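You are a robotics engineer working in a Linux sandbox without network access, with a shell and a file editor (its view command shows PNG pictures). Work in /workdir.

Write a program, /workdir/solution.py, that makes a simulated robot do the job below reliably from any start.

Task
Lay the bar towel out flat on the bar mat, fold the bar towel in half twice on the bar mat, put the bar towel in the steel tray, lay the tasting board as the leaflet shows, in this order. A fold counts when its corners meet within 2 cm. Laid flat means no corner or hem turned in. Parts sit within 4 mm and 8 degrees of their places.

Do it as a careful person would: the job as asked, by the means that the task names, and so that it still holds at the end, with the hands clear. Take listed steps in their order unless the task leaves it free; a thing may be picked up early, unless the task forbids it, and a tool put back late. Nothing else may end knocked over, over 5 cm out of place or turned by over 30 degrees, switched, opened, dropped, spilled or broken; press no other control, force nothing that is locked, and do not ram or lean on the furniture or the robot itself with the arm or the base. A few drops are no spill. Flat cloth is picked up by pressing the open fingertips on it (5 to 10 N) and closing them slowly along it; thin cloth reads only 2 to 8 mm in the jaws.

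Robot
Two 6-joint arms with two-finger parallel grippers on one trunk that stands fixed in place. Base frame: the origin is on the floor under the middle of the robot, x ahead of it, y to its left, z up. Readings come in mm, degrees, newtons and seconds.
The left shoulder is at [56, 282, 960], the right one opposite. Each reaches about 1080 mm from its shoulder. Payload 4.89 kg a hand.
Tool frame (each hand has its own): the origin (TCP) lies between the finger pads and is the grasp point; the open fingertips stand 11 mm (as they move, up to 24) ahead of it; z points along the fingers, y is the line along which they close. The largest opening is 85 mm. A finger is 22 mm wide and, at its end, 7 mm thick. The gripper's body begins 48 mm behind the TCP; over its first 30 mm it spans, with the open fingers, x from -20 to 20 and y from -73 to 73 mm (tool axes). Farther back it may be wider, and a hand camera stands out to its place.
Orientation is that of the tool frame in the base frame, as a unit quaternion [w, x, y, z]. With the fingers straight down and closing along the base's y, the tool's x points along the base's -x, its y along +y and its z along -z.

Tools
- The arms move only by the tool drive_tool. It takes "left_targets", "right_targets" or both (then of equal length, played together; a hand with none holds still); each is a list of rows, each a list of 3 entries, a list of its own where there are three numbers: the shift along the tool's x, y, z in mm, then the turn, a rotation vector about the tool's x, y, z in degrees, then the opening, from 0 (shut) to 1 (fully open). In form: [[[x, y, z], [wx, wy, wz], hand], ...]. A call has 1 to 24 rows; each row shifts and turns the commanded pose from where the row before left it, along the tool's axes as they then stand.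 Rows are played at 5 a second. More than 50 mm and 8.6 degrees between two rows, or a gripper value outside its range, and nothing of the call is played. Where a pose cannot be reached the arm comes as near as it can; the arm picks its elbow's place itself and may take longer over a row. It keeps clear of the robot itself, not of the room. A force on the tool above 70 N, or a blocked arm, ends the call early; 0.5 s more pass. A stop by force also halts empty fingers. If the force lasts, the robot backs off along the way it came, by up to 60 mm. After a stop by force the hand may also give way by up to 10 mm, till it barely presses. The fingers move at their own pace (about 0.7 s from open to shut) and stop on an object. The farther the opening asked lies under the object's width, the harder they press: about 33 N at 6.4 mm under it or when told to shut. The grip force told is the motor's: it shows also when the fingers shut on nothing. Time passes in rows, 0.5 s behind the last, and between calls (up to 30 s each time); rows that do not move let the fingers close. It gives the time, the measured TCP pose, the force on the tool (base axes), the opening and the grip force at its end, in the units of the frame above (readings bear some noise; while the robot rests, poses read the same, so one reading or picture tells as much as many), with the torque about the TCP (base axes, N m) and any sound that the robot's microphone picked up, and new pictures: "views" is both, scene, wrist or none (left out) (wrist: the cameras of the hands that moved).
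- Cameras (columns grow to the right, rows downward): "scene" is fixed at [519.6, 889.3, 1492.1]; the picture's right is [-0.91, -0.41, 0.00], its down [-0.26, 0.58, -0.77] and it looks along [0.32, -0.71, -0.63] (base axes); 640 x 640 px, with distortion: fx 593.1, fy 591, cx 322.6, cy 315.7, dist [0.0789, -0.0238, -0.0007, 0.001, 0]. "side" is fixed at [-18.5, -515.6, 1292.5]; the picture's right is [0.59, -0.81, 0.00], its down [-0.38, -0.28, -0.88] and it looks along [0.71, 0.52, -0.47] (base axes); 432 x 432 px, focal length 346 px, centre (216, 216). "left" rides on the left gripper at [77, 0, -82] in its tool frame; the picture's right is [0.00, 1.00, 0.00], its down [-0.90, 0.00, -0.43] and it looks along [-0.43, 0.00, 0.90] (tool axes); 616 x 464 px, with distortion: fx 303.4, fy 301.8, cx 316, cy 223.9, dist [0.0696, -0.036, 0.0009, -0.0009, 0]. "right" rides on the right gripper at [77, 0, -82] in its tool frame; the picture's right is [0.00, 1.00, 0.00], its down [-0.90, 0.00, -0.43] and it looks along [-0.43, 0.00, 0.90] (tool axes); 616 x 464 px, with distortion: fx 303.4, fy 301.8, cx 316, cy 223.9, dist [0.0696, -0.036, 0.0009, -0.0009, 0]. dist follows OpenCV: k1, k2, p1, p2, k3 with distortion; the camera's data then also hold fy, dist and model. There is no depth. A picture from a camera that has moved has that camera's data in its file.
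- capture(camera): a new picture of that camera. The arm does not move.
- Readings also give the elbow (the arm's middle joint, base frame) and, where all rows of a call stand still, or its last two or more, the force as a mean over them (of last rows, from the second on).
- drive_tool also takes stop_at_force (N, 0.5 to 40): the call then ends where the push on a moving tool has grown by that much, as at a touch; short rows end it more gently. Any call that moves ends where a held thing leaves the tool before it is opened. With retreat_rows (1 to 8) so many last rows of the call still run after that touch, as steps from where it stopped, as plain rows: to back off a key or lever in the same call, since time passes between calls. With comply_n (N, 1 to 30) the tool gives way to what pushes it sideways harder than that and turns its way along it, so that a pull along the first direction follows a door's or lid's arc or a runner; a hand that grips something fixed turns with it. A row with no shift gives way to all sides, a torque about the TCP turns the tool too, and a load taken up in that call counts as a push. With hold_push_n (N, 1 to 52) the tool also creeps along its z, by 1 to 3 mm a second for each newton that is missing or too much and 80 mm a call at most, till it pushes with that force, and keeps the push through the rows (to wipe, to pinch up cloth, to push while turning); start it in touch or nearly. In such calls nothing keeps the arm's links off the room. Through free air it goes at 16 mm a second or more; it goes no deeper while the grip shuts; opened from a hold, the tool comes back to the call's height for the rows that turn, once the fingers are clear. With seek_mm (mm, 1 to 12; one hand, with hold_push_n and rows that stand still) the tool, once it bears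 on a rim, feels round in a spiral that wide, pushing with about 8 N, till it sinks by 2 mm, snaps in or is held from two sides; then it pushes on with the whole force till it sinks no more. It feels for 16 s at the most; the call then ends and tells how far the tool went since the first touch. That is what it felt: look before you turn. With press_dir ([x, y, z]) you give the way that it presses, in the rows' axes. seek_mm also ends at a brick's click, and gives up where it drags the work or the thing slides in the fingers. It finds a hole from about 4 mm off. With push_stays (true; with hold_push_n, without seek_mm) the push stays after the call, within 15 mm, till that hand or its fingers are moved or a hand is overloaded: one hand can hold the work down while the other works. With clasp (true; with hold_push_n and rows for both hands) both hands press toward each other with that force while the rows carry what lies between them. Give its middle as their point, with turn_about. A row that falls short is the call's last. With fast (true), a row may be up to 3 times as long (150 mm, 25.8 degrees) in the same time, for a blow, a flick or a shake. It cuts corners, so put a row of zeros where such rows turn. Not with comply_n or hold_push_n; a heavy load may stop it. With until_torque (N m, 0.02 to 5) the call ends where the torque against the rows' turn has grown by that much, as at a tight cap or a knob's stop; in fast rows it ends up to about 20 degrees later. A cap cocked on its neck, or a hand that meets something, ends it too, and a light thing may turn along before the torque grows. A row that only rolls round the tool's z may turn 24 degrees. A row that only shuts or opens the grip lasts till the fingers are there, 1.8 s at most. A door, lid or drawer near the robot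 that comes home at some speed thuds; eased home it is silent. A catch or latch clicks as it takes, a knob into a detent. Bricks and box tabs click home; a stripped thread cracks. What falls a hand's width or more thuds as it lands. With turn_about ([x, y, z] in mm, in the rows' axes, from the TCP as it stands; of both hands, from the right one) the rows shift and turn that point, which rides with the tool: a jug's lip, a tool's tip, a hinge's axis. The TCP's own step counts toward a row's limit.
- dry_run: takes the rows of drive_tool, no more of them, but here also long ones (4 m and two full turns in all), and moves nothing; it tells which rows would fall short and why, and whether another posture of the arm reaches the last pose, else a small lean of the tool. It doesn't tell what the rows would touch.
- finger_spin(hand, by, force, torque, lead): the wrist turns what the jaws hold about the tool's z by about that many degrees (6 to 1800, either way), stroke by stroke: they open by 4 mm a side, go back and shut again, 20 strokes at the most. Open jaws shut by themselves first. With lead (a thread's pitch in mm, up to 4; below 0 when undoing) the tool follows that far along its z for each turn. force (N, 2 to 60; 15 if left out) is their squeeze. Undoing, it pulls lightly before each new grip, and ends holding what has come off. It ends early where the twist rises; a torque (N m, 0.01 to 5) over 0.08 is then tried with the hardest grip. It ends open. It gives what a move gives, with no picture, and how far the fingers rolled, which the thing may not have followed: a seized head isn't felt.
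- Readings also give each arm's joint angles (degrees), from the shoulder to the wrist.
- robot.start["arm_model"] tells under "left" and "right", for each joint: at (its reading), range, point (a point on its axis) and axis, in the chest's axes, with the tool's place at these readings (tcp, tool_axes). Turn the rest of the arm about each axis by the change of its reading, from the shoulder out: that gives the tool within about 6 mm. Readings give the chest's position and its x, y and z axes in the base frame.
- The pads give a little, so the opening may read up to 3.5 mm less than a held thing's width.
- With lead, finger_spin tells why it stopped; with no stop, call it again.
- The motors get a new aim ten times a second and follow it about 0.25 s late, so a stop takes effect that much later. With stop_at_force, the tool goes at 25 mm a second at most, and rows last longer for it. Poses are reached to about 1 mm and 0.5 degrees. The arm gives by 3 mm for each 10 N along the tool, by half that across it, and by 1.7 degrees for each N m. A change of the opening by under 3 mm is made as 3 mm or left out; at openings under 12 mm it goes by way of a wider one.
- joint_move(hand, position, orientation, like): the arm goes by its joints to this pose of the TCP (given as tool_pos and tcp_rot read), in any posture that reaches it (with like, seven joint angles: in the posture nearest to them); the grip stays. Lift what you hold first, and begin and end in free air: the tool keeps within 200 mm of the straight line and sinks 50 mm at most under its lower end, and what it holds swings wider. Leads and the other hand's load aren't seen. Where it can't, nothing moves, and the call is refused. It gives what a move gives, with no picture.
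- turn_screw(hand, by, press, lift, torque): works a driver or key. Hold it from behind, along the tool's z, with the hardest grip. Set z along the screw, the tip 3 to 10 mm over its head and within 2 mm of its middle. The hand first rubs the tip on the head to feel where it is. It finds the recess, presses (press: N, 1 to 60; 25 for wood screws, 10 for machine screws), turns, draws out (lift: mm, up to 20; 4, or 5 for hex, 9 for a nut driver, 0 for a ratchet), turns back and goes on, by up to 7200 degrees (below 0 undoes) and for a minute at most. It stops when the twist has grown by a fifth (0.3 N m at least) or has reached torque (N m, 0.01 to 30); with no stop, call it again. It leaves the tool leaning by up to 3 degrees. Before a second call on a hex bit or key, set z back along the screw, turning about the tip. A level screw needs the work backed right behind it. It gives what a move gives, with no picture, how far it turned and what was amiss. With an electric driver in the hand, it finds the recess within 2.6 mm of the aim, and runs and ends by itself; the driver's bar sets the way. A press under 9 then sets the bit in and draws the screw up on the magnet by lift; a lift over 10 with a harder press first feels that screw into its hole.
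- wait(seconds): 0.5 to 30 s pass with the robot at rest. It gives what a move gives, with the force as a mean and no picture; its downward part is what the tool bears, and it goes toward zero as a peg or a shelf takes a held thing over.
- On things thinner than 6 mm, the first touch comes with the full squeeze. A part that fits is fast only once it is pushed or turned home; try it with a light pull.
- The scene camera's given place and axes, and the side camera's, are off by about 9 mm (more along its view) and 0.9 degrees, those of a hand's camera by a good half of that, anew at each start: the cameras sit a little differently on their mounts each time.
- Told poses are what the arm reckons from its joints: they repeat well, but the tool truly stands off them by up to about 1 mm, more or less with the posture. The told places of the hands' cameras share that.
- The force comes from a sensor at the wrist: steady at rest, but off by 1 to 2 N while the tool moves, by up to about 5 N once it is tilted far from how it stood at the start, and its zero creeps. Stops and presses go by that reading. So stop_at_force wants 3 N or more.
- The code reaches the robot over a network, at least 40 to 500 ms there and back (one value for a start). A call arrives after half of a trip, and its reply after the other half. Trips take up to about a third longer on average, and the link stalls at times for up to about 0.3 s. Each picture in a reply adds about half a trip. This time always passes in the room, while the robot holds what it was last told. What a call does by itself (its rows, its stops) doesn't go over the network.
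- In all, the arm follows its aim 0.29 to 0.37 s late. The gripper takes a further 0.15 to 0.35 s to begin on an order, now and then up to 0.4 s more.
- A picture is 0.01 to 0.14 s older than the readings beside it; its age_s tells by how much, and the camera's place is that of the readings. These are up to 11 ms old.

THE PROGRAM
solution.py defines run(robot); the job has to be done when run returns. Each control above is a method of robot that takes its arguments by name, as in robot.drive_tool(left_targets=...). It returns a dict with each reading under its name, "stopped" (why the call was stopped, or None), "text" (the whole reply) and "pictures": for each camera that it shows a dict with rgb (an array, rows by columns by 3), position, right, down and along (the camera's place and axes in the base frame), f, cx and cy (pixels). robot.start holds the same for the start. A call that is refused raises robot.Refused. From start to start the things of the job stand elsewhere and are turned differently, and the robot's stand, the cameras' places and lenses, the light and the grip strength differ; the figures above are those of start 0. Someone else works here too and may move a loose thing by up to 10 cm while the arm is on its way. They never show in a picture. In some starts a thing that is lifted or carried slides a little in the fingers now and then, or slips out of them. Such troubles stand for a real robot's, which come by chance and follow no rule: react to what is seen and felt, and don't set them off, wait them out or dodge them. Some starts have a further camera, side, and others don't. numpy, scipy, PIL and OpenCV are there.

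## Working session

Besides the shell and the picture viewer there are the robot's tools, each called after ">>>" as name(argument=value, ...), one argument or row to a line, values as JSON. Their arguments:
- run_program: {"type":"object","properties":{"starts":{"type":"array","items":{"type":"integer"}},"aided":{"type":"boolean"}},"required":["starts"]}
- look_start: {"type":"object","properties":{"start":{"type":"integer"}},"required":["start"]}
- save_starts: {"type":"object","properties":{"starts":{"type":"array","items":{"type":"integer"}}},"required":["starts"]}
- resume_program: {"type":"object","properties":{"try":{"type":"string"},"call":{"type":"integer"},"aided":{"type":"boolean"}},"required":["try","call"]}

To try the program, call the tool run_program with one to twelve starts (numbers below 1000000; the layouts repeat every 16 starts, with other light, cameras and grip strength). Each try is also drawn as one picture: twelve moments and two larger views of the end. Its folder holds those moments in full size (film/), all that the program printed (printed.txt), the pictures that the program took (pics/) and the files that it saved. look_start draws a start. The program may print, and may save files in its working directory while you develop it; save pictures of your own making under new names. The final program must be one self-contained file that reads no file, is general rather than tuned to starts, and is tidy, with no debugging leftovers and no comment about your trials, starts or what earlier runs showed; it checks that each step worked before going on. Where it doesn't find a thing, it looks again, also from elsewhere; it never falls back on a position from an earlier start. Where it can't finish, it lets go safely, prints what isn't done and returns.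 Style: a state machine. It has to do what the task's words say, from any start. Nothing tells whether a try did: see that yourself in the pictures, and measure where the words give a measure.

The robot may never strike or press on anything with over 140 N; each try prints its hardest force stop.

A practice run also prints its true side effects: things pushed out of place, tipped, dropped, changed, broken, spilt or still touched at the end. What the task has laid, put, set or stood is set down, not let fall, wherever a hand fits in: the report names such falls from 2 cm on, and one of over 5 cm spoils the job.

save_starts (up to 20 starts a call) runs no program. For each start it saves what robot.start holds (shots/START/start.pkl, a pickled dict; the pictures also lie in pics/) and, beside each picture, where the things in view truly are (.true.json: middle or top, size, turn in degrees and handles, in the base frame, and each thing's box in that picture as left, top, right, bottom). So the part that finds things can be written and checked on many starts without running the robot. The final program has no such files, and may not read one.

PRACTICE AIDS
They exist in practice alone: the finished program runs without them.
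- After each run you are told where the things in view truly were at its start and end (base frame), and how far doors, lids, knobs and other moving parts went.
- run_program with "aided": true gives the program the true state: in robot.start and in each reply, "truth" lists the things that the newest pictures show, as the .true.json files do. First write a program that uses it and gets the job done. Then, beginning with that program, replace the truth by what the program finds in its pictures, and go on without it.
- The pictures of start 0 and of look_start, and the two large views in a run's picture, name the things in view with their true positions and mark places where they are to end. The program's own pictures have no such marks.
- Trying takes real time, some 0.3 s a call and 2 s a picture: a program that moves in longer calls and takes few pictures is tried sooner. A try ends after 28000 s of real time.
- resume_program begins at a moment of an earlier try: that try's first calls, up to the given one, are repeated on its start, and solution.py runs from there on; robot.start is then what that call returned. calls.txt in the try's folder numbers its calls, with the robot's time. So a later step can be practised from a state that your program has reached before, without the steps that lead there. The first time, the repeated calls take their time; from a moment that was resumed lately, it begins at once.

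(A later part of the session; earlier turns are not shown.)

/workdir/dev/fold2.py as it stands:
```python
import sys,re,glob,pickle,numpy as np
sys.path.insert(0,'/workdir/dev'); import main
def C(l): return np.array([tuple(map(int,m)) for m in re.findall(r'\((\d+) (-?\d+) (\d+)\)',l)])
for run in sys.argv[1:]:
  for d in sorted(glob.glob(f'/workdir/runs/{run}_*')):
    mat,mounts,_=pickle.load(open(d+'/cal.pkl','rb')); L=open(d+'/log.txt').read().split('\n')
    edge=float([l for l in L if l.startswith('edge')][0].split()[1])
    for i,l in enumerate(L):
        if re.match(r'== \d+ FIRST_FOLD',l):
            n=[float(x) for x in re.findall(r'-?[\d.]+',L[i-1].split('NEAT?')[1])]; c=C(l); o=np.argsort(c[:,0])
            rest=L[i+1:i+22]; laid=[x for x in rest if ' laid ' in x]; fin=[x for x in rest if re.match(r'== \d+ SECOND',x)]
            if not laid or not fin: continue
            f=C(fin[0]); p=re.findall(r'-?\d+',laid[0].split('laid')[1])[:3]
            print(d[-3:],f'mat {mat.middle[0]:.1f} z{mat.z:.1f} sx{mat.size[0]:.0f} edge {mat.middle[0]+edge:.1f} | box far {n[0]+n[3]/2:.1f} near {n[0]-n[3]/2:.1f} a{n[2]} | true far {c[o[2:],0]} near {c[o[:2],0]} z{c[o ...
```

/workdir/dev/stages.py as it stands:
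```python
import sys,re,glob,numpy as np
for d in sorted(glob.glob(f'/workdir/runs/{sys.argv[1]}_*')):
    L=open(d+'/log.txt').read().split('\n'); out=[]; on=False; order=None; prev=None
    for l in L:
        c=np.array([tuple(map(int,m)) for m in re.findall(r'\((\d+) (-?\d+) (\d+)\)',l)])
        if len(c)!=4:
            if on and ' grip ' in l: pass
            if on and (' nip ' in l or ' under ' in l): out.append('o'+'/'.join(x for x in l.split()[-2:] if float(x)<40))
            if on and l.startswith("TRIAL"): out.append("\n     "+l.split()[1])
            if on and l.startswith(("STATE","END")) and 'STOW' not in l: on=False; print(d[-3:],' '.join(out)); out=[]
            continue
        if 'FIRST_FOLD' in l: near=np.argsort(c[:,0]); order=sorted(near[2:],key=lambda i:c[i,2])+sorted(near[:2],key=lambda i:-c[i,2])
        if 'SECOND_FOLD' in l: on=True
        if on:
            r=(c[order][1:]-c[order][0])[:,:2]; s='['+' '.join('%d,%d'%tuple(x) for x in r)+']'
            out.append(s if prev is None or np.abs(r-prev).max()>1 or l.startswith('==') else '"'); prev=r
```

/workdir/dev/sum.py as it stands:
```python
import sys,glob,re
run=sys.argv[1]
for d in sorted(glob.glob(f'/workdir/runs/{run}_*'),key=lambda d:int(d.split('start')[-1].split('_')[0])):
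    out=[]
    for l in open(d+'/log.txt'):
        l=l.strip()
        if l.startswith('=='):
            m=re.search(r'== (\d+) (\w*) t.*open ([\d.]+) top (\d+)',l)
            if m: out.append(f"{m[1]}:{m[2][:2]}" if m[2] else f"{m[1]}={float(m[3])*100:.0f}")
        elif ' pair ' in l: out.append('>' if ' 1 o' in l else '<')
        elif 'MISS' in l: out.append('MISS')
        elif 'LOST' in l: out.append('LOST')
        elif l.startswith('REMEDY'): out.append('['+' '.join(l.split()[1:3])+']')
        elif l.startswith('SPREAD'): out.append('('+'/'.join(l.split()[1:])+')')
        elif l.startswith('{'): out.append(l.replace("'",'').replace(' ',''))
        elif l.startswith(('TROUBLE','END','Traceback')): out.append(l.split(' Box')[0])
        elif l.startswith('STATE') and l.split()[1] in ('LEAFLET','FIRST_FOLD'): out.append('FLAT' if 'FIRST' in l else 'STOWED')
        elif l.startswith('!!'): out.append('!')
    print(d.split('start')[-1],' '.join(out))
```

>>> run_program(
  starts=[156,157,158,159,160,161,162,163,164,165,166,167],
  aided=true,
)

```text
start 156: the program ran to its end; ended at 564 s after 169 calls; force stops 0; side effects: none; picture: runs/064_start156/film.png
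truly, at the start (base frame, mm): bar towel middle [945.0, -341.0, 761.0], its own corners [[885.0, -362.0, 741.0], [950.0, -431.0, 759.0], [985.0, -422.0, 744.0], [872.0, -274.0, 741.0]], 20% lying open; bar mat top [800.0, -10.0, 744.0], turned -90.0 degrees; towel tray top [725.0, -375.0, 744.0], turned -90.0 degrees; yellow taster glass middle [892.0, 340.0, 776.0], turned -98.0 degrees; yellow name block middle [812.0, 401.0, 756.0], turned -74.0 degrees; red taster glass middle [899.0, 512.0, 776.0], turned -95.0 degrees; red name block middle [799.0, 268.0, 756.0], turned -97.0 degrees; black taster glass middle [901.0, 228.0, 776.0], turned -100.0 degrees; black name block middle [821.0, 512.0, 756.0], turned -83.0 degrees; blue taster glass middle [916.0, 428.0, 776.0], turned -101.0 degrees; blue name block middle [801.0, 337.0, 756.0], turned -89.0 degrees; steel tray middle [725.0, -375.0, 751.0], turned -90.0 degrees; tasting board middle [705.0, 370.0, 755.0], turned -90.0 degrees
truly, at the end (base frame, mm): bar towel middle [723.0, -364.0, 749.0], its own corners [[791.0, -277.0, 748.0], [771.0, -289.0, 756.0], [769.0, -284.0, 757.0], [770.0, -281.0, 745.0]], 29% lying open; bar mat top [800.0, -10.0, 744.0], turned -90.0 degrees; towel tray top [725.0, -375.0, 744.0], turned -90.0 degrees; yellow taster glass middle [892.0, 340.0, 776.0], turned -98.0 degrees; yellow name block middle [812.0, 401.0, 756.0], turned -74.0 degrees; red taster glass middle [899.0, 512.0, 776.0], turned -95.0 degrees; red name block middle [799.0, 268.0, 756.0], turned -97.0 degrees; black taster glass middle [901.0, 228.0, 776.0], turned -100.0 degrees; black name block middle [821.0, 512.0, 756.0], turned -83.0 degrees; blue taster glass middle [916.0, 428.0, 776.0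], turned -101.0 degrees; blue name block middle [801.0, 337.0, 756.0], turned -89.0 degrees; steel tray middle [725.0, -375.0, 751.0], turned -90.0 degrees; tasting board middle [705.0, 370.0, 755.0], turned -90.0 degrees

start 157: the program ran to its end; ended at 543 s after 168 calls; force stops 0; side effects: none; picture: runs/064_start157/film.png
truly, at the start (base frame, mm): bar towel middle [945.0, -341.0, 761.0], its own corners [[885.0, -362.0, 741.0], [950.0, -431.0, 759.0], [985.0, -422.0, 744.0], [872.0, -274.0, 741.0]], 20% lying open; bar mat top [800.0, -10.0, 744.0], turned -90.0 degrees; towel tray top [725.0, -375.0, 744.0], turned -90.0 degrees; yellow taster glass middle [900.0, 335.0, 776.0], turned -126.0 degrees; yellow name block middle [820.0, 411.0, 756.0], turned -96.0 degrees; red taster glass middle [930.0, 533.0, 776.0], turned -77.0 degrees; red name block middle [791.0, 242.0, 756.0], turned -110.0 degrees; black taster glass middle [901.0, 232.0, 776.0], turned -109.0 degrees; black name block middle [945.0, 445.0, 756.0], turned -102.0 degrees; blue taster glass middle [892.0, 411.0, 776.0], turned -95.0 degrees; blue name block middle [806.0, 337.0, 756.0], turned -87.0 degrees; steel tray middle [725.0, -375.0, 751.0], turned -90.0 degrees; tasting board middle [705.0, 370.0, 755.0], turned -90.0 degrees
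truly, at the end (base frame, mm): bar towel middle [737.0, -370.0, 752.0], its own corners [[811.0, -299.0, 745.0], [782.0, -286.0, 753.0], [796.0, -288.0, 746.0], [776.0, -290.0, 745.0]], 26% lying open; bar mat top [800.0, -10.0, 744.0], turned -90.0 degrees; towel tray top [725.0, -375.0, 744.0], turned -90.0 degrees; yellow taster glass middle [900.0, 335.0, 776.0], turned -126.0 degrees; yellow name block middle [820.0, 411.0, 756.0], turned -96.0 degrees; red taster glass middle [930.0, 533.0, 776.0], turned -77.0 degrees; red name block middle [791.0, 242.0, 756.0], turned -110.0 degrees; black taster glass middle [901.0, 232.0, 776.0], turned -109.0 degrees; black name block middle [945.0, 445.0, 756.0], turned -102.0 degrees; blue taster glass middle [892.0, 411.0, 776.0], turned -95.0 degrees; blue name block middle [806.0, 337.0, 756.0], turned -87.0 degrees

start 158: the program ran to its end; ended at 495 s after 168 calls; force stops 0; side effects: none; picture: runs/064_start158/film.png
truly, at the start (base frame, mm): bar towel middle [945.0, -341.0, 761.0], its own corners [[885.0, -362.0, 741.0], [950.0, -431.0, 759.0], [985.0, -422.0, 744.0], [872.0, -274.0, 741.0]], 20% lying open; bar mat top [800.0, -10.0, 744.0], turned -90.0 degrees; towel tray top [725.0, -375.0, 744.0], turned -90.0 degrees; yellow taster glass middle [914.0, 320.0, 776.0], turned -91.0 degrees; yellow name block middle [810.0, 396.0, 756.0], turned -79.0 degrees; red taster glass middle [912.0, 545.0, 776.0], turned -81.0 degrees; red name block middle [857.0, 290.0, 756.0], turned -104.0 degrees; black taster glass middle [921.0, 257.0, 776.0], turned -91.0 degrees; black name block middle [795.0, 516.0, 756.0], turned -79.0 degrees; blue taster glass middle [911.0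, 400.0, 776.0], turned -94.0 degrees; blue name block middle [808.0, 289.0, 756.0], turned -110.0 degrees; tasting board middle [705.0, 370.0, 755.0], turned -90.0 degrees; steel tray middle [725.0, -375.0, 751.0], turned -90.0 degrees; leaflet middle [1097.0, 377.0, 873.0], turned -79.0 degrees
truly, at the end (base frame, mm): bar towel middle [826.0, -24.0, 748.0], its own corners [[663.0, 108.0, 745.0], [674.0, -120.0, 754.0], [963.0, -159.0, 746.0], [976.0, 94.0, 745.0]], 88% lying open; bar mat top [800.0, -10.0, 744.0], turned -90.0 degrees; towel tray top [725.0, -375.0, 744.0], turned -90.0 degrees; yellow taster glass middle [914.0, 320.0, 776.0], turned -91.0 degrees; yellow name block middle [810.0, 396.0, 756.0], turned -79.0 degrees; red taster glass middle [912.0, 545.0, 776.0], turned -81.0 degrees; red name block middle [857.0, 290.0, 756.0], turned -104.0 degrees; black taster glass middle [921.0, 257.0, 776.0], turned -91.0 degrees; black name block middle [795.0, 516.0, 756.0], turned -79.0 degrees; blue taster glass middle [911.0, 400.0, 776.0], turned -94.0 degrees; blue name block middle [808.0, 289.0, 756.0], turned -110.0 degrees

start 159: the program ran to its end; ended at 496 s after 169 calls; force stops 0; side effects: none; picture: runs/064_start159/film.png
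truly, at the start (base frame, mm): bar towel middle [945.0, -341.0, 761.0], its own corners [[885.0, -362.0, 741.0], [950.0, -431.0, 759.0], [985.0, -422.0, 744.0], [872.0, -274.0, 741.0]], 20% lying open; bar mat top [800.0, -10.0, 744.0], turned -90.0 degrees; towel tray top [725.0, -375.0, 744.0], turned -90.0 degrees; yellow taster glass middle [975.0, 332.0, 776.0], turned -84.0 degrees; yellow name block middle [953.0, 400.0, 756.0], turned -77.0 degrees; red taster glass middle [845.0, 563.0, 776.0], turned -105.0 degrees; red name block middle [809.0, 262.0, 756.0], turned -86.0 degrees; black taster glass middle [932.0, 251.0, 776.0], turned -113.0 degrees; black name block middle [798.0, 485.0, 756.0], turned -99.0 degrees; blue taster glass middle [881.0, 442.0, 776.0], turned -103.0 degrees; blue name block middle [873.0, 365.0, 756.0], turned -89.0 degrees; tasting board middle [705.0, 370.0, 755.0], turned -90.0 degrees; steel tray middle [725.0, -375.0, 751.0], turned -90.0 degrees
truly, at the end (base frame, mm): bar towel middle [733.0, -368.0, 748.0], its own corners [[791.0, -284.0, 747.0], [800.0, -295.0, 745.0], [791.0, -287.0, 753.0], [789.0, -291.0, 745.0]], 27% lying open; bar mat top [800.0, -10.0, 744.0], turned -90.0 degrees; towel tray top [725.0, -375.0, 744.0], turned -90.0 degrees; yellow taster glass middle [975.0, 332.0, 776.0], turned -84.0 degrees; yellow name block middle [953.0, 400.0, 756.0], turned -77.0 degrees; red taster glass middle [845.0, 563.0, 776.0], turned -105.0 degrees; red name block middle [809.0, 262.0, 756.0], turned -86.0 degrees; black taster glass middle [932.0, 251.0, 776.0], turned -113.0 degrees; black name block middle [798.0, 485.0, 756.0], turned -99.0 degrees; blue taster glass middle [881.0, 442.0, 776.0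], turned -103.0 degrees; blue name block middle [873.0, 365.0, 756.0], turned -89.0 degrees; steel tray middle [725.0, -375.0, 751.0], turned -90.0 degrees; tasting board middle [705.0, 370.0, 755.0], turned -90.0 degrees

start 160: the program ran to its end; ended at 448 s after 136 calls; force stops 0; side effects: none; picture: runs/064_start160/film.png
truly, at the start (base frame, mm): bar towel middle [945.0, -341.0, 761.0], its own corners [[885.0, -362.0, 741.0], [950.0, -431.0, 759.0], [985.0, -422.0, 744.0], [872.0, -274.0, 741.0]], 20% lying open; bar mat top [800.0, -10.0, 744.0], turned -90.0 degrees; towel tray top [725.0, -375.0, 744.0], turned -90.0 degrees; yellow taster glass middle [897.0, 330.0, 776.0], turned -69.0 degrees; yellow name block middle [850.0, 413.0, 756.0], turned -92.0 degrees; red taster glass middle [783.0, 565.0, 776.0], turned -75.0 degrees; red name block middle [839.0, 244.0, 756.0], turned -122.0 degrees; black taster glass middle [905.0, 250.0, 776.0], turned -104.0 degrees; black name block middle [809.0, 465.0, 756.0], turned -112.0 degrees; blue taster glass middle [928.0, 400.0, 776.0], turned -86.0 degrees; blue name block middle [807.0, 364.0, 756.0], turned -97.0 degrees; tasting board middle [705.0, 370.0, 755.0], turned -90.0 degrees; steel tray middle [725.0, -375.0, 751.0], turned -90.0 degrees
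truly, at the end (base frame, mm): bar towel middle [725.0, -44.0, 749.0], its own corners [[615.0, -177.0, 745.0], [830.0, -216.0, 747.0], [850.0, 119.0, 756.0], [630.0, 115.0, 745.0]], 82% lying open; bar mat top [800.0, -10.0, 744.0], turned -90.0 degrees; towel tray top [725.0, -375.0, 744.0], turned -90.0 degrees; yellow taster glass middle [897.0, 330.0, 776.0], turned -69.0 degrees; yellow name block middle [850.0, 413.0, 756.0], turned -92.0 degrees; red taster glass middle [783.0, 565.0, 776.0], turned -75.0 degrees; red name block middle [839.0, 244.0, 756.0], turned -122.0 degrees; black taster glass middle [905.0, 250.0, 776.0], turned -104.0 degrees; black name block middle [809.0, 465.0, 756.0], turned -112.0 degrees; blue taster glass middle [928.0, 400.0, 776.0], turned -86.0 degrees; blue name block middle [807.0, 364.0, 756.0], turned -97.0 degrees

start 161: the program ran to its end; ended at 438 s after 137 calls; force stops 0; side effects: none; picture: runs/064_start161/film.png
truly, at the start (base frame, mm): bar towel middle [945.0, -341.0, 761.0], its own corners [[885.0, -362.0, 741.0], [950.0, -431.0, 759.0], [985.0, -422.0, 744.0], [872.0, -274.0, 741.0]], 20% lying open; bar mat top [800.0, -10.0, 744.0], turned -90.0 degrees; towel tray top [725.0, -375.0, 744.0], turned -90.0 degrees; yellow taster glass middle [930.0, 329.0, 776.0], turned -81.0 degrees; yellow name block middle [849.0, 390.0, 756.0], turned -112.0 degrees; red taster glass middle [944.0, 486.0, 776.0], turned -79.0 degrees; red name block middle [800.0, 247.0, 756.0], turned -99.0 degrees; black taster glass middle [954.0, 247.0, 776.0], turned -100.0 degrees; black name block middle [843.0, 460.0, 756.0], turned -49.0 degrees; blue taster glass middle [951.0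, 413.0, 776.0], turned -109.0 degrees; blue name block middle [820.0, 312.0, 756.0], turned -109.0 degrees; tasting board middle [705.0, 370.0, 755.0], turned -90.0 degrees; steel tray middle [725.0, -375.0, 751.0], turned -90.0 degrees
truly, at the end (base frame, mm): bar towel middle [825.0, -29.0, 748.0], its own corners [[957.0, 106.0, 745.0], [977.0, -144.0, 745.0], [665.0, -161.0, 745.0], [676.0, 75.0, 745.0]], 89% lying open; bar mat top [800.0, -10.0, 744.0], turned -90.0 degrees; towel tray top [725.0, -375.0, 744.0], turned -90.0 degrees; yellow taster glass middle [930.0, 329.0, 776.0], turned -81.0 degrees; yellow name block middle [849.0, 390.0, 756.0], turned -112.0 degrees; red taster glass middle [944.0, 486.0, 776.0], turned -79.0 degrees; red name block middle [800.0, 247.0, 756.0], turned -99.0 degrees; black taster glass middle [954.0, 247.0, 776.0], turned -100.0 degrees; black name block middle [843.0, 460.0, 756.0], turned -49.0 degrees; blue taster glass middle [951.0, 413.0, 776.0], turned -109.0 degrees; blue name block middle [820.0, 312.0, 756.0], turned -109.0 degrees

start 162: the program ran to its end; ended at 519 s after 152 calls; force stops 0; side effects: none; picture: runs/064_start162/film.png
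truly, at the start (base frame, mm): bar towel middle [945.0, -341.0, 761.0], its own corners [[885.0, -362.0, 741.0], [950.0, -431.0, 759.0], [985.0, -422.0, 744.0], [872.0, -274.0, 741.0]], 20% lying open; bar mat top [800.0, -10.0, 744.0], turned -90.0 degrees; towel tray top [725.0, -375.0, 744.0], turned -90.0 degrees; yellow taster glass middle [902.0, 350.0, 776.0], turned -88.0 degrees; yellow name block middle [817.0, 400.0, 756.0], turned -75.0 degrees; red taster glass middle [800.0, 558.0, 776.0], turned -74.0 degrees; red name block middle [821.0, 246.0, 756.0], turned -89.0 degrees; black taster glass middle [891.0, 227.0, 776.0], turned -83.0 degrees; black name block middle [826.0, 482.0, 756.0], turned -92.0 degrees; blue taster glass middle [891.0, 470.0, 776.0], turned -103.0 degrees; blue name block middle [794.0, 323.0, 756.0], turned -101.0 degrees; tasting board middle [705.0, 370.0, 755.0], turned -90.0 degrees; steel tray middle [725.0, -375.0, 751.0], turned -90.0 degrees
truly, at the end (base frame, mm): bar towel middle [736.0, -368.0, 748.0], its own corners [[796.0, -288.0, 751.0], [789.0, -291.0, 745.0], [798.0, -285.0, 746.0], [801.0, -290.0, 751.0]], 26% lying open; bar mat top [800.0, -10.0, 744.0], turned -90.0 degrees; towel tray top [725.0, -375.0, 744.0], turned -90.0 degrees; yellow taster glass middle [902.0, 350.0, 776.0], turned -88.0 degrees; yellow name block middle [817.0, 400.0, 756.0], turned -75.0 degrees; red taster glass middle [800.0, 558.0, 776.0], turned -74.0 degrees; red name block middle [821.0, 246.0, 756.0], turned -89.0 degrees; black taster glass middle [891.0, 227.0, 776.0], turned -83.0 degrees; black name block middle [826.0, 482.0, 756.0], turned -92.0 degrees; blue taster glass middle [891.0, 470.0, 776.0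], turned -103.0 degrees; blue name block middle [794.0, 323.0, 756.0], turned -101.0 degrees; steel tray middle [725.0, -375.0, 751.0], turned -90.0 degrees; tasting board middle [705.0, 370.0, 755.0], turned -90.0 degrees

start 163: the program ran to its end; ended at 589 s after 168 calls; force stops 0; side effects: none; picture: runs/064_start163/film.png
truly, at the start (base frame, mm): bar towel middle [945.0, -341.0, 761.0], its own corners [[885.0, -362.0, 741.0], [950.0, -431.0, 759.0], [985.0, -422.0, 744.0], [872.0, -274.0, 741.0]], 20% lying open; bar mat top [800.0, -10.0, 744.0], turned -90.0 degrees; towel tray top [725.0, -375.0, 744.0], turned -90.0 degrees; yellow taster glass middle [871.0, 341.0, 776.0], turned -93.0 degrees; yellow name block middle [929.0, 344.0, 756.0], turned -120.0 degrees; red taster glass middle [891.0, 544.0, 776.0], turned -57.0 degrees; red name block middle [821.0, 230.0, 756.0], turned -93.0 degrees; black taster glass middle [873.0, 248.0, 776.0], turned -84.0 degrees; black name block middle [822.0, 449.0, 756.0], turned -70.0 degrees; blue taster glass middle [908.0, 436.0, 776.0], turned -66.0 degrees; blue name block middle [804.0, 319.0, 756.0], turned -119.0 degrees; tasting board middle [705.0, 370.0, 755.0], turned -90.0 degrees; steel tray middle [725.0, -375.0, 751.0], turned -90.0 degrees; leaflet middle [1081.0, 288.0, 873.0], turned -90.0 degrees
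truly, at the end (base frame, mm): bar towel middle [732.0, -370.0, 748.0], its own corners [[791.0, -289.0, 756.0], [784.0, -292.0, 745.0], [790.0, -286.0, 746.0], [794.0, -293.0, 750.0]], 26% lying open; bar mat top [800.0, -10.0, 744.0], turned -90.0 degrees; towel tray top [725.0, -375.0, 744.0], turned -90.0 degrees; yellow taster glass middle [871.0, 341.0, 776.0], turned -93.0 degrees; yellow name block middle [929.0, 344.0, 756.0], turned -120.0 degrees; red taster glass middle [891.0, 544.0, 776.0], turned -57.0 degrees; red name block middle [821.0, 230.0, 756.0], turned -93.0 degrees; black taster glass middle [873.0, 248.0, 776.0], turned -84.0 degrees; black name block middle [822.0, 449.0, 756.0], turned -70.0 degrees; blue taster glass middle [908.0, 436.0, 776.0], turned -66.0 degrees; blue name block middle [804.0, 319.0, 756.0], turned -119.0 degrees; steel tray middle [725.0, -375.0, 751.0], turned -90.0 degrees; tasting board middle [705.0, 370.0, 755.0], turned -90.0 degrees

start 164: the program ran to its end; ended at 430 s after 125 calls; force stops 0; side effects: none; picture: runs/064_start164/film.png
truly, at the start (base frame, mm): bar towel middle [945.0, -341.0, 761.0], its own corners [[885.0, -362.0, 741.0], [950.0, -431.0, 759.0], [985.0, -422.0, 744.0], [872.0, -274.0, 741.0]], 20% lying open; bar mat top [800.0, -10.0, 744.0], turned -90.0 degrees; towel tray top [725.0, -375.0, 744.0], turned -90.0 degrees; yellow taster glass middle [920.0, 331.0, 776.0], turned -107.0 degrees; yellow name block middle [828.0, 399.0, 756.0], turned -109.0 degrees; red taster glass middle [842.0, 567.0, 776.0], turned -74.0 degrees; red name block middle [860.0, 258.0, 756.0], turned -106.0 degrees; black taster glass middle [928.0, 248.0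, 776.0], turned -95.0 degrees; black name block middle [842.0, 496.0, 756.0], turned -120.0 degrees; blue taster glass middle [892.0, 417.0, 776.0], turned -96.0 degrees; blue name block middle [795.0, 243.0, 756.0], turned -109.0 degrees; tasting board middle [705.0, 370.0, 755.0], turned -90.0 degrees; steel tray middle [725.0, -375.0, 751.0], turned -90.0 degrees
truly, at the end (base frame, mm): bar towel middle [810.0, -28.0, 749.0], its own corners [[687.0, -193.0, 745.0], [892.0, -178.0, 745.0], [914.0, 133.0, 745.0], [690.0, 134.0, 745.0]], 84% lying open; bar mat top [800.0, -10.0, 744.0], turned -90.0 degrees; towel tray top [725.0, -375.0, 744.0], turned -90.0 degrees; yellow taster glass middle [920.0, 331.0, 776.0], turned -107.0 degrees; yellow name block middle [828.0, 399.0, 756.0], turned -109.0 degrees; red taster glass middle [842.0, 567.0, 776.0], turned -74.0 degrees; red name block middle [860.0, 258.0, 756.0], turned -106.0 degrees; black taster glass middle [928.0, 248.0, 776.0], turned -95.0 degrees; black name block middle [842.0, 496.0, 756.0], turned -120.0 degrees; blue taster glass middle [892.0, 417.0, 776.0], turned -96.0 degrees; blue name block middle [795.0, 243.0, 756.0], turned -109.0 degrees

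start 165: the program ran to its end; ended at 541 s after 168 calls; force stops 0; side effects: none; picture: runs/064_start165/film.png
truly, at the start (base frame, mm): bar towel middle [945.0, -341.0, 761.0], its own corners [[885.0, -362.0, 741.0], [950.0, -431.0, 759.0], [985.0, -422.0, 744.0], [872.0, -274.0, 741.0]], 20% lying open; bar mat top [800.0, -10.0, 744.0], turned -90.0 degrees; towel tray top [725.0, -375.0, 744.0], turned -90.0 degrees; yellow taster glass middle [938.0, 353.0, 776.0], turned -81.0 degrees; yellow name block middle [875.0, 358.0, 756.0], turned -107.0 degrees; red taster glass middle [959.0, 512.0, 776.0], turned -91.0 degrees; red name block middle [800.0, 259.0, 756.0], turned -108.0 degrees; black taster glass middle [905.0, 234.0, 776.0], turned -62.0 degrees; black name block middle [796.0, 512.0, 756.0], turned -62.0 degrees; blue taster glass middle [920.0, 436.0, 776.0], turned -113.0 degrees; blue name block middle [805.0, 371.0, 756.0], turned -108.0 degrees; steel tray middle [725.0, -375.0, 751.0], turned -90.0 degrees; tasting board middle [705.0, 370.0, 755.0], turned -90.0 degrees
truly, at the end (base frame, mm): bar towel middle [730.0, -368.0, 749.0], its own corners [[758.0, -289.0, 745.0], [776.0, -286.0, 751.0], [797.0, -288.0, 749.0], [789.0, -284.0, 745.0]], 26% lying open; bar mat top [800.0, -10.0, 744.0], turned -90.0 degrees; towel tray top [725.0, -375.0, 744.0], turned -90.0 degrees; yellow taster glass middle [938.0, 353.0, 776.0], turned -81.0 degrees; yellow name block middle [875.0, 358.0, 756.0], turned -107.0 degrees; red taster glass middle [959.0, 512.0, 776.0], turned -91.0 degrees; red name block middle [800.0, 259.0, 756.0], turned -108.0 degrees; black taster glass middle [905.0, 234.0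, 776.0], turned -62.0 degrees; black name block middle [796.0, 512.0, 756.0], turned -62.0 degrees; blue taster glass middle [920.0, 436.0, 776.0], turned -113.0 degrees; blue name block middle [805.0, 371.0, 756.0], turned -108.0 degrees

start 166: the program ran to its end; ended at 540 s after 167 calls; force stops 0; side effects: none; picture: runs/064_start166/film.png
truly, at the start (base frame, mm): bar towel middle [945.0, -341.0, 761.0], its own corners [[885.0, -362.0, 741.0], [950.0, -431.0, 759.0], [985.0, -422.0, 744.0], [872.0, -274.0, 741.0]], 20% lying open; bar mat top [800.0, -10.0, 744.0], turned -90.0 degrees; towel tray top [725.0, -375.0, 744.0], turned -90.0 degrees; yellow taster glass middle [934.0, 344.0, 776.0], turned -85.0 degrees; yellow name block middle [861.0, 363.0, 756.0], turned -108.0 degrees; red taster glass middle [905.0, 523.0, 776.0], turned -56.0 degrees; red name block middle [848.0, 233.0, 756.0], turned -87.0 degrees; black taster glass middle [923.0, 246.0, 776.0], turned -122.0 degrees; black name block middle [822.0, 529.0, 756.0], turned -113.0 degrees; blue taster glass middle [883.0, 443.0, 776.0], turned -100.0 degrees; blue name block middle [808.0, 378.0, 756.0], turned -90.0 degrees; steel tray middle [725.0, -375.0, 751.0], turned -90.0 degrees
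truly, at the end (base frame, mm): bar towel middle [729.0, -371.0, 748.0], its own corners [[803.0, -290.0, 754.0], [782.0, -298.0, 755.0], [781.0, -296.0, 756.0], [789.0, -295.0, 754.0]], 28% lying open; bar mat top [800.0, -10.0, 744.0], turned -90.0 degrees; towel tray top [725.0, -375.0, 744.0], turned -90.0 degrees; yellow taster glass middle [934.0, 344.0, 776.0], turned -85.0 degrees; yellow name block middle [861.0, 363.0, 756.0], turned -108.0 degrees; red taster glass middle [905.0, 523.0, 776.0], turned -56.0 degrees; red name block middle [848.0, 233.0, 756.0], turned -87.0 degrees; black taster glass middle [923.0, 246.0, 776.0], turned -122.0 degrees; black name block middle [822.0, 529.0, 756.0], turned -113.0 degrees; blue taster glass middle [883.0, 443.0, 776.0], turned -100.0 degrees; blue name block middle [808.0, 378.0, 756.0], turned -90.0 degrees; steel tray middle [725.0, -375.0, 751.0], turned -90.0 degrees; tasting board middle [705.0, 370.0, 755.0], turned -90.0 degrees

start 167: the program ran to its end; ended at 688 s after 203 calls; force stops 0; side effects: none; picture: runs/064_start167/film.png
truly, at the start (base frame, mm): bar towel middle [945.0, -341.0, 761.0], its own corners [[885.0, -362.0, 741.0], [950.0, -431.0, 759.0], [985.0, -422.0, 744.0], [872.0, -274.0, 741.0]], 20% lying open; bar mat top [800.0, -10.0, 744.0], turned -90.0 degrees; towel tray top [725.0, -375.0, 744.0], turned -90.0 degrees; yellow taster glass middle [915.0, 321.0, 776.0], turned -89.0 degrees; yellow name block middle [801.0, 424.0, 756.0], turned -74.0 degrees; red taster glass middle [868.0, 527.0, 776.0], turned -96.0 degrees; red name block middle [838.0, 231.0, 756.0], turned -115.0 degrees; black taster glass middle [898.0, 225.0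, 776.0], turned -99.0 degrees; black name block middle [796.0, 486.0, 756.0], turned -89.0 degrees; blue taster glass middle [878.0, 392.0, 776.0], turned -120.0 degrees; blue name block middle [837.0, 306.0, 756.0], turned -76.0 degrees; steel tray middle [725.0, -375.0, 751.0], turned -90.0 degrees
truly, at the end (base frame, mm): bar towel middle [733.0, -370.0, 748.0], its own corners [[793.0, -290.0, 750.0], [791.0, -294.0, 746.0], [796.0, -289.0, 748.0], [795.0, -292.0, 749.0]], 26% lying open; bar mat top [800.0, -10.0, 744.0], turned -90.0 degrees; towel tray top [724.0, -375.0, 744.0], turned -90.0 degrees; yellow taster glass middle [915.0, 321.0, 776.0], turned -89.0 degrees; yellow name block middle [801.0, 424.0, 756.0], turned -74.0 degrees; red taster glass middle [868.0, 527.0, 776.0], turned -96.0 degrees; red name block middle [838.0, 231.0, 756.0], turned -115.0 degrees; black taster glass middle [898.0, 225.0, 776.0], turned -99.0 degrees; black name block middle [796.0, 486.0, 756.0], turned -89.0 degrees; blue taster glass middle [878.0, 392.0, 776.0], turned -120.0 degrees; blue name block middle [837.0, 306.0, 756.0], turned -76.0 degrees; tasting board middle [705.0, 370.0, 755.0], turned -90.0 degrees; steel tray middle [724.0, -375.0, 751.0], turned -90.0 degrees
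```

```bash
cd /workdir; python3 dev/sum.py 064 | cut -c1-260; python3 dev/fold2.py 064; python3 dev/stages.py 064
```

```text
156 0=20 1=34 < 2=46 > ! ! 3=72 < 4=69 > 5=83 6=99 FLAT 7:FI (13) ! 8:SE (9/12) 9:ST (16/18) 10:ST (21/24) 11:ST (23/25) TROUBLE enough END 564.2 1637
157 0=20 1=25 > 2=34 < 3=32 > 4=46 < 5=52 > ! ! 6=72 < 7=84 8=92 > 9=85 10=100 FLAT 11:FI (6) 12:SE (15/15) 13:ST (36/36) 14:ST (36/36) TROUBLE enough END 543.1 1444
158 0=20 1=33 > 2=84 < 3=90 < 4=83 > ! ! 5=86 < 6=76 7=84 > 8=85 9=100 > 10=91 11=100 < 12=85 13=85 > 14=89 15=100 > 16=88 TROUBLE time END 495.1 1186
159 0=20 1=34 < 2=39 > 3=61 < 4=81 5=93 > 6=92 7=100 FLAT 8:FI (4) 9:SE (18/18) 10:ST (17/18) 11:ST (16/16) 12:ST (14/14) TROUBLE enough END 496.4 1369
160 0=20 1=29 > MISS 2=30 > 3=45 < 4=48 < 5=48 > 6=38 7=33 > 8=38 < 9=53 > ! ! 10=72 < 11=82 TROUBLE time END 448.1 1192
161 0=20 1=26 < 2=40 > MISS 3=41 > 4=40 < 5=46 > 6=43 < 7=50 > 8=53 < 9=55 > 10=89 TROUBLE time END 437.6 1254
162 0=20 1=31 > 2=48 < 3=66 > 4=88 5=100 FLAT 6:FI (5) ! 7:SE (5/8) 8:ST (8/10) 9:ST (7/8) 10:ST (12/13) TROUBLE enough END 519.3 1571
163 0=20 1=36 < 2=52 > 3=70 < 4=81 5=91 > 6=91 7=100 FLAT 8:FI (8) ! 9:SE (11/17) 10:ST (12/25) 11:ST (10/15) 12:ST (10/13) TROUBLE enough END 588.4 1724
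164 0=20 1=36 < 2=37 > 3=51 < 4=76 > 5=77 < 6=61 > 7=79 < 8=89 9=99 > 10=84 TROUBLE time END 429.8 1157
165 0=20 1=45 < 2=51 > ! ! 3=57 > 4=83 5=100 < 6=90 7=99 FLAT 8:FI (6) ! 9:SE (18/18) 10:ST (18/18) 11:ST (17/17) 12:ST (39/39) 13:ST (39/39) TROUBLE enough END 540.5 1467
166 0=20 1=35 < 2=51 > 3=74 < 4=85 5=96 > 6=82 7=95 > 8=88 9=100 FLAT 10:FI (4) ! 11:SE (3/11) 12:ST (19/20) 13:ST (23/23) TROUBLE enough END 539.9 1592
167 0=20 1=35 > 2=59 < 3=75 > 4=82 5=98 < 6=92 7=93 > 8=94 < 9=84 10=97 > 11=90 12=100 > 13=91 14=100 < 15=85 16=100 FLAT 17:FI (5) ! 18:SE (5/7) 19:ST (7/7) TROUBLE enough END 688.1 1690
156 mat 798.8 z743.0 sx368 edge 589.6 | box far 819.0 near 573.0 a0.1 | true far [818 818] near [566 572] z[725 735] | laid 791 757 | top [819 821] bot [819 818] d 2
157 mat 800.0 z743.8 sx367 edge 590.4 | box far 822.0 near 572.0 a0.1 | true far [818 821] near [566 571] z[732 723] | laid 793 764 | top [836 831] bot [821 821] d 12
159 mat 801.3 z744.0 sx366 edge 590.2 | box far 823.5 near 574.5 a0.2 | true far [817 819] near [565 567] z[746 722] | laid 794 762 | top [835 826] bot [817 820] d 12
162 mat 801.4 z744.0 sx368 edge 589.9 | box far 823.5 near 574.5 a-0.1 | true far [816 818] near [566 571] z[724 730] | laid 794 758 | top [820 822] bot [817 820] d 2
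163 mat 798.8 z743.7 sx369 edge 590.1 | box far 822.5 near 569.5 a0.7 | true far [818 819] near [563 568] z[729 734] | laid 791 757 | top [824 823] bot [817 818] d 6
165 mat 798.6 z743.6 sx366 edge 589.8 | box far 823.5 near 572.5 a-0.5 | true far [818 822] near [566 571] z[731 732] | laid 795 762 | top [838 823] bot [821 822] d 9
166 mat 799.0 z743.3 sx367 edge 589.6 | box far 821.5 near 572.5 a0.5 | true far [816 818] near [568 572] z[735 725] | laid 792 757 | top [821 820] bot [820 821] d 0
167 mat 801.3 z743.5 sx368 edge 590.1 | box far 823.0 near 575.0 a0.3 | true far [818 820] near [568 572] z[721 728] | laid 792 758 | top [821 821] bot [818 820] d 2
156 [1,1 3,-8 1,1] 
     R58 o3.2 [1,1 -2,-9 -2,0] o4.3/3.2 [2,2 -7,-6 -9,3] [2,2 -10,-6 -11,3] o4.3/4.0 " [2,-1 20,-10 20,-1] [8,2 -5,-6 -7,2] [7,2 -7,-6 -8,1] 
     L58 o2.9 [7,2 -8,-6 -11,1] o2.9/3.2 [6,3 -10,-7 -13,0] " o4.3/3.2 [5,3 -8,-11 -9,-6] [0,3 31,-4 37,2] [8,5 -9,-5 -12,3] [9,5 -10,-5 -12,3] 
     R58 o4.7 [8,4 -14,-4 -16,3] o4.3/4.7 [10,4 -12,-4 -14,2] [9,5 -13,-2 -14,3] o4.3/4.0 " [8,6 27,-2 47,3] [11,6 -7,-6 -9,0] [21,4 1,-8 -1,-3]
157 [0,-1 15,-1 10,-5] 
     L58 o2.4 [-1,-2 15,-1 -3,1] o2.4/3.5 [-3,-3 14,-2 -3,1] [-3,-5 12,-4 1,-2] o5.1/3.5 [-9,-3 7,-1 -5,0] [2,9 15,9 16,10] [-36,9 -16,11 -33,13] [-35,9 -15,11 -29,13] [-35,9 -15,11 -29,13]
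159 [3,2 18,-4 9,-3] 
     L58 o10.9 [3,2 19,-3 1,2] o10.9/3.8 " [4,3 19,-3 3,1] o4.5/3.8 " [3,4 1,-4 14,4] [4,2 16,-5 1,3] [5,2 16,-5 3,3] 
     R58 o3.2 " o4.5/3.2 " [5,4 17,-3 3,5] o4.5/4.5 " [3,5 1,-5 16,6] [2,6 16,-3 5,6] [3,7 16,-2 4,6] 
     L58 o3.2 " o3.2/3.8 " [5,6 15,-3 4,4] o4.5/3.8 [4,6 15,-3 2,4] [5,8 3,-4 17,7] [2,7 13,-2 3,5] [2,7 11,-4 2,4]
162 [3,3 5,-1 3,0] 
     R58 o3.1 [3,2 7,-1 6,1] o4.7/3.1 " " o4.7/4.7 " [4,6 22,2 25,8] [4,6 7,3 5,5] [5,6 8,2 6,4] 
     L58 o3.1 " o3.1/3.6 [5,6 6,2 3,4] [7,4 9,1 7,2] o4.4/3.6 " [6,6 24,5 25,7] [5,5 5,1 2,3] [5,5 6,1 2,3] 
     R58 o2.9 [6,5 7,1 3,5] o4.4/2.9 " " o4.4/3.6 " [3,8 18,3 17,8] [9,6 12,1 8,4] [9,6 12,1 7,3]
163 [-1,-1 5,-6 6,-9] 
     L58 o2.8 [-1,-1 6,-5 8,-8] o2.8/3.9 [-1,-1 5,-5 6,-7] [1,-2 7,-6 8,-8] o4.8/3.9 " [7,2 21,-2 38,3] [4,5 11,-1 9,2] [4,5 12,-2 9,2] 
     R58 o3.1 " o4.5/3.1 " " o4.5/5.3 " [9,7 25,1 42,8] [4,10 9,3 7,9] [4,9 9,1 8,6] 
     L58 o3.1 " o3.1/3.9 [4,9 9,1 6,5] [5,6 10,-1 8,3] o4.5/3.6 " [11,8 20,0 32,8] [6,5 10,-1 8,3] [6,6 10,-1 7,3]
165 [1,-1 2,-3 17,-5] 
     L58 o2.4 [0,-2 -2,-3 18,-5] o2.4/3.5 " [-1,-1 1,-4 19,-5] o6.7/3.5 [-1,-1 2,-6 19,-6] [-2,0 28,1 32,3] [6,-4 -4,-4 16,-3] [5,-4 -2,-4 16,-4] 
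     R58 o2.9 [2,-3 -1,-4 15,-4] o4.0/2.9 [2,-3 -3,-3 15,-4] [2,-4 -4,-3 13,-3] o4.0/4.5 " [-5,-1 23,4 23,4] [4,-6 -4,-3 13,-2] [4,-7 -4,-4 13,-3] 
     L58 o2.4 [4,-6 -12,-1 12,-2] o2.4/4.0 [4,-7 -14,-1 11,-2] [1,-5 -13,-1 10,-3] o4.5/4.0 [2,-5 -10,-2 11,-3] [-3,0 26,4 21,4] [-31,-6 -10,-3 9,-3] [-31,-5 -13,-2 8,-4] [-31,-5 -13,-2 8,-4]
166 [-1,3 0,0 -1,2] 
     R58 o2.3 [0,1 2,-4 2,-3] o4.3/2.3 [0,1 2,-4 -1,-1] [0,2 -1,-2 -3,0] o4.3/5.2 " [1,4 25,-4 41,-2] [6,4 0,-3 -1,-1] [6,3 -11,-5 -12,-4] 
     L58 o2.9 [5,4 -14,-5 -15,-4] o2.9/4.9 " [6,2 -8,-12 -8,-11] o4.3/3.2 [6,2 -12,-11 -13,-11] [2,5 15,-6 36,-5] [13,6 -6,-4 -8,-3] [14,5 -7,-3 -8,-1]
167 [2,0 3,-3 3,-4] 
     L58 o2.3 " o2.3/4.4 " [6,-1 7,-5 7,-5] o5.3/4.4 " [0,3 28,1 28,3] [5,6 4,3 2,5] [5,5 4,2 2,4]
```

```bash
cd /workdir; ls; wc -l src/*.py; cat src/f_towel_work.py
```

```text
dev
old
pics
runs
shots
solution.py
src
start0
view
  116 src/a_geometry.py
  199 src/b_camera.py
  166 src/c_arms.py
   98 src/d_towel_sight.py
   57 src/e_survey.py
  157 src/f_towel_work.py
  205 src/g_flatten.py
  196 src/h_fold.py
  185 src/i_things.py
  369 src/j_board.py
   99 src/k_job.py
    3 src/z_dev.py
 1850 total
# ---------------------------------------------------------------- cloth in two hands

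PAR = dict(brush=12, b1=20, b2=65, over=-7, phi=22, inset=24, gap1=31, in1=40, pleat=14, inf=40, upf=5, adv=0, ret=5, oh=24, upl=6, tiltf=72, ins=44, ts=(6, 9), fs=6,
           splay=(15, 7), ahead=65, less=2, rgap=36, rb=45, ru=35, tilt5=45, sspan=32, push=24, fwd=32, lift=58, deep=56, up1=16, up2=20, slide=30, slide1=16, lifter='right', stilt=58, sadv=14, sup=22, down=5, fwd2=4, lift2=34)
ROOM = 12.0             # the least room between the two arms


@dataclass
class Stance:
    """Both hands side by side, closing along the heading `angle`.

    `up` is the fingertips' height over the mat. The hands lean apart by `splay` and point ahead by `tilt`.
    Their cameras are on the outer sides, unless they are turned inward by a `flip` of 180.
    """
    middle: np.ndarray
    angle: float
    span: float
    up: float = 0.0
    splay: tuple = (4.0, 4.0)
    tilt: float = 0.0
    flip: tuple = (0, 0)

    def but(self, ahead=0.0, **changes):
        changed = replace(self, **changes)
        return replace(changed, middle=changed.middle + ahead * toward(changed.angle))

    def blend(self, other, share):
        return Stance(*(np.add(np.multiply(a, 1 - share), np.multiply(b, share))
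                        for a, b in zip(vars(self).values(), vars(other).values())))


class Hands:
    """Both hands at work on cloth."""

    def __init__(self, arms, mat):
        self.arms, self.mat = arms, mat
        self.flip = (0, 0)

    def poses(self, stance):
        line = toward(stance.angle + 90)
        return {hand: (vec(stance.middle + SIDE[hand] * line * stance.span / 2, self.mat.z + stance.up),
                       turn(vec(-line, 0), stance.tilt)
                       @ hand_axes(stance.angle + SIDE[hand] * (flip - 90), lean, stance.angle - SIDE[hand] * 90))
                for hand, lean, flip in zip(HANDS, stance.splay, stance.flip)}

    def fits(self, stance):
        poses = self.poses(stance)
        yaws = (stance.angle + SIDE[hand] * (flip - 90) for hand, flip in zip(HANDS, stance.flip))
        rolls = (yaw + wrap(self.arms.roll(hand, *poses[hand]) - yaw) for hand, yaw in zip(HANDS, yaws))
        return max(map(abs, rolls)) < 170 and self.arms.clearance(poses) > ROOM

    def eased(self, stance, rise=0):
        """The stance with the least further lean at which it fits, or None.

        With a `rise` it keeps its tilt and also fits that much higher.
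        """
        changes = itertools.product((0, 6, 12, 18, 24, -10, -16, -22, -30), repeat=2)
        changes = itertools.product(changes, (0,) if rise else (0, 10, 20, 30, 40, 50, -10, -20))
        for splay, tilt in sorted(changes, key=lambda change: length(vec(change[0], 0.8 * change[1]))):
            tried = stance.but(splay=tuple(np.add(stance.splay, splay)), tilt=stance.tilt + tilt)
            if self.fits(tried) and (not rise or self.fits(tried.but(up=tried.up + rise))):
                return tried
        return None

    def at(self, stance, **pace):
        return {hand: To(tip, axes, **pace) for hand, (tip, axes) in self.poses(stance).items()}

    def near(self, stance, **pace):
        return self.at(self.eased(stance) or stance, **pace)

    def both(self, *stations, hands=HANDS, **options):
        """Move both hands through stations, each one waypoint for both or one for each."""
        return self.arms.move({hand: [station if isinstance(station, To) else station[hand] for station in stations]
                               for hand in hands}, **options)

    def one(self, hand, *stations, **options):
        return self.both(*stations, hands=[hand], **options)

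    def carry(self, *stations):
        """True if the hands arrive and both still hold cloth."""
        return self.both(*stations) and all(self.arms.holds(hand) for hand in HANDS)

    def rise(self, hands=HANDS):
        for _ in range(2):
            if self.arms.move({hand: [To(by=(0, 0, 20), rows=2), To(by=(0, 0, 80))] for hand in hands}):
                return

    def clamp(self, hands=HANDS, lift=2):
        """Ease off the mat and shut the grips by stages, so that they follow the cloth as it gives. True if all hold."""
        arms = self.arms
        arms.move({hand: [To(by=(0, 0, lift)), To(gap=7), To(gap=3.5), To(gap=0), To(rows=2)] for hand in hands})
        for _ in range(3):
            weak = [hand for hand in hands if arms.reply[hand + "_grip_force"] < 18 or arms.opening(hand) > 7]
            note('grip', *[arms.reply[hand + "_grip_force"] for hand in hands])
            if not weak:
                break
            arms.move({hand: [To(by=(0, 0, lift), gap=3.5), To(rows=2), To(gap=0), To(rows=2)] for hand in weak})
        return all(arms.holds(hand) for hand in hands)

    def come_over(self, stance, gap):
        """Bring the hands over their places. If the arms will not go there, they go back; then False."""
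        self.flip = stance.flip
        if self.both(self.at(stance.but(up=80), gap=gap), To()):
            return True
        self.arms.move({hand: To(*self.lookout(hand)) for hand in HANDS})
        return False

    def pinch(self, stance):
        """Press the open fingertips on the cloth and pinch up a pleat in each hand. True if both have one."""
        self.both(self.at(stance.but(up=6), step=25))
        self.both(To(rows=3), To(gap=14, rows=5), hold_push_n=6)
        return self.clamp()

    def let_go(self, hands=HANDS):
        arms = self.arms
        arms.move({hand: [To(gap=22, by=(0, 0, 2), rows=2), To(rows=3), To(by=-35 * arms.axes(hand)[:, 2], rows=4),
                          To(by=(0, 0, 70))] for hand in hands})

    def put_down(self):
        """After a slip: lower whatever the hands still hold to the mat, and let go."""
        arms, mat = self.arms, self.mat
        holding = [hand for hand in HANDS if arms.holds(hand)]
        if len(holding) == 2:
            span = min(length(arms.tip("left") - arms.tip("right")), 300)
            self.both(self.near(Stance(mat.world((-50, 0)), mat.angle, span, 10, flip=self.flip), step=30))
        elif holding:
            hand, other = holding[0], OTHER[holding[0]]
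            arms.move({other: [To(by=(0, 0, 60)), To(over_mat(mat, -160, SIDE[other] * 330, 330), hand_axes(mat.angle))]})
            up = max(arms.tip(hand)[2] - mat.z, 120)
            arms.move({hand: [To(over_mat(mat, -30, -SIDE[hand] * 40, up), hand_axes(mat.angle)),
                              To(over_mat(mat, -30, SIDE[hand] * 130, 10), step=30)]})
        self.let_go(holding or HANDS)

    def park(self, hand):
        self.arms.move({hand: To(over_mat(self.mat, -200, SIDE[hand] * 330, 330), hand_axes(self.mat.angle))})

    def lookout(self, hand):
        return over_mat(self.mat, -80, SIDE[hand] * 140, 370), hand_axes(self.mat.angle)

    def see(self, up=1):
        """The towel on and around the mat, from both hands held high."""
        views = self.arms.look({hand: self.lookout(hand) for hand in HANDS})
        return Towel(views, self.mat.middle, (300, 520), self.mat.z + up)

    def views_of(self, hand, middle):
        """Views of a place from two sides with one hand, the other one out of the way."""
        arms, mat, views = self.arms, self.mat, []
        self.park(OTHER[hand])
        for aside in (60, -60):
            tip = vec(middle + (-130, aside), mat.z + 230)
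            views += arms.look({hand: (tip, arms.leaning(hand, tip, least=12))})
        return views

    def see_closely(self, hand, middle, up=0):
        return Towel(self.views_of(hand, middle), middle, 260, self.mat.z + up)
```

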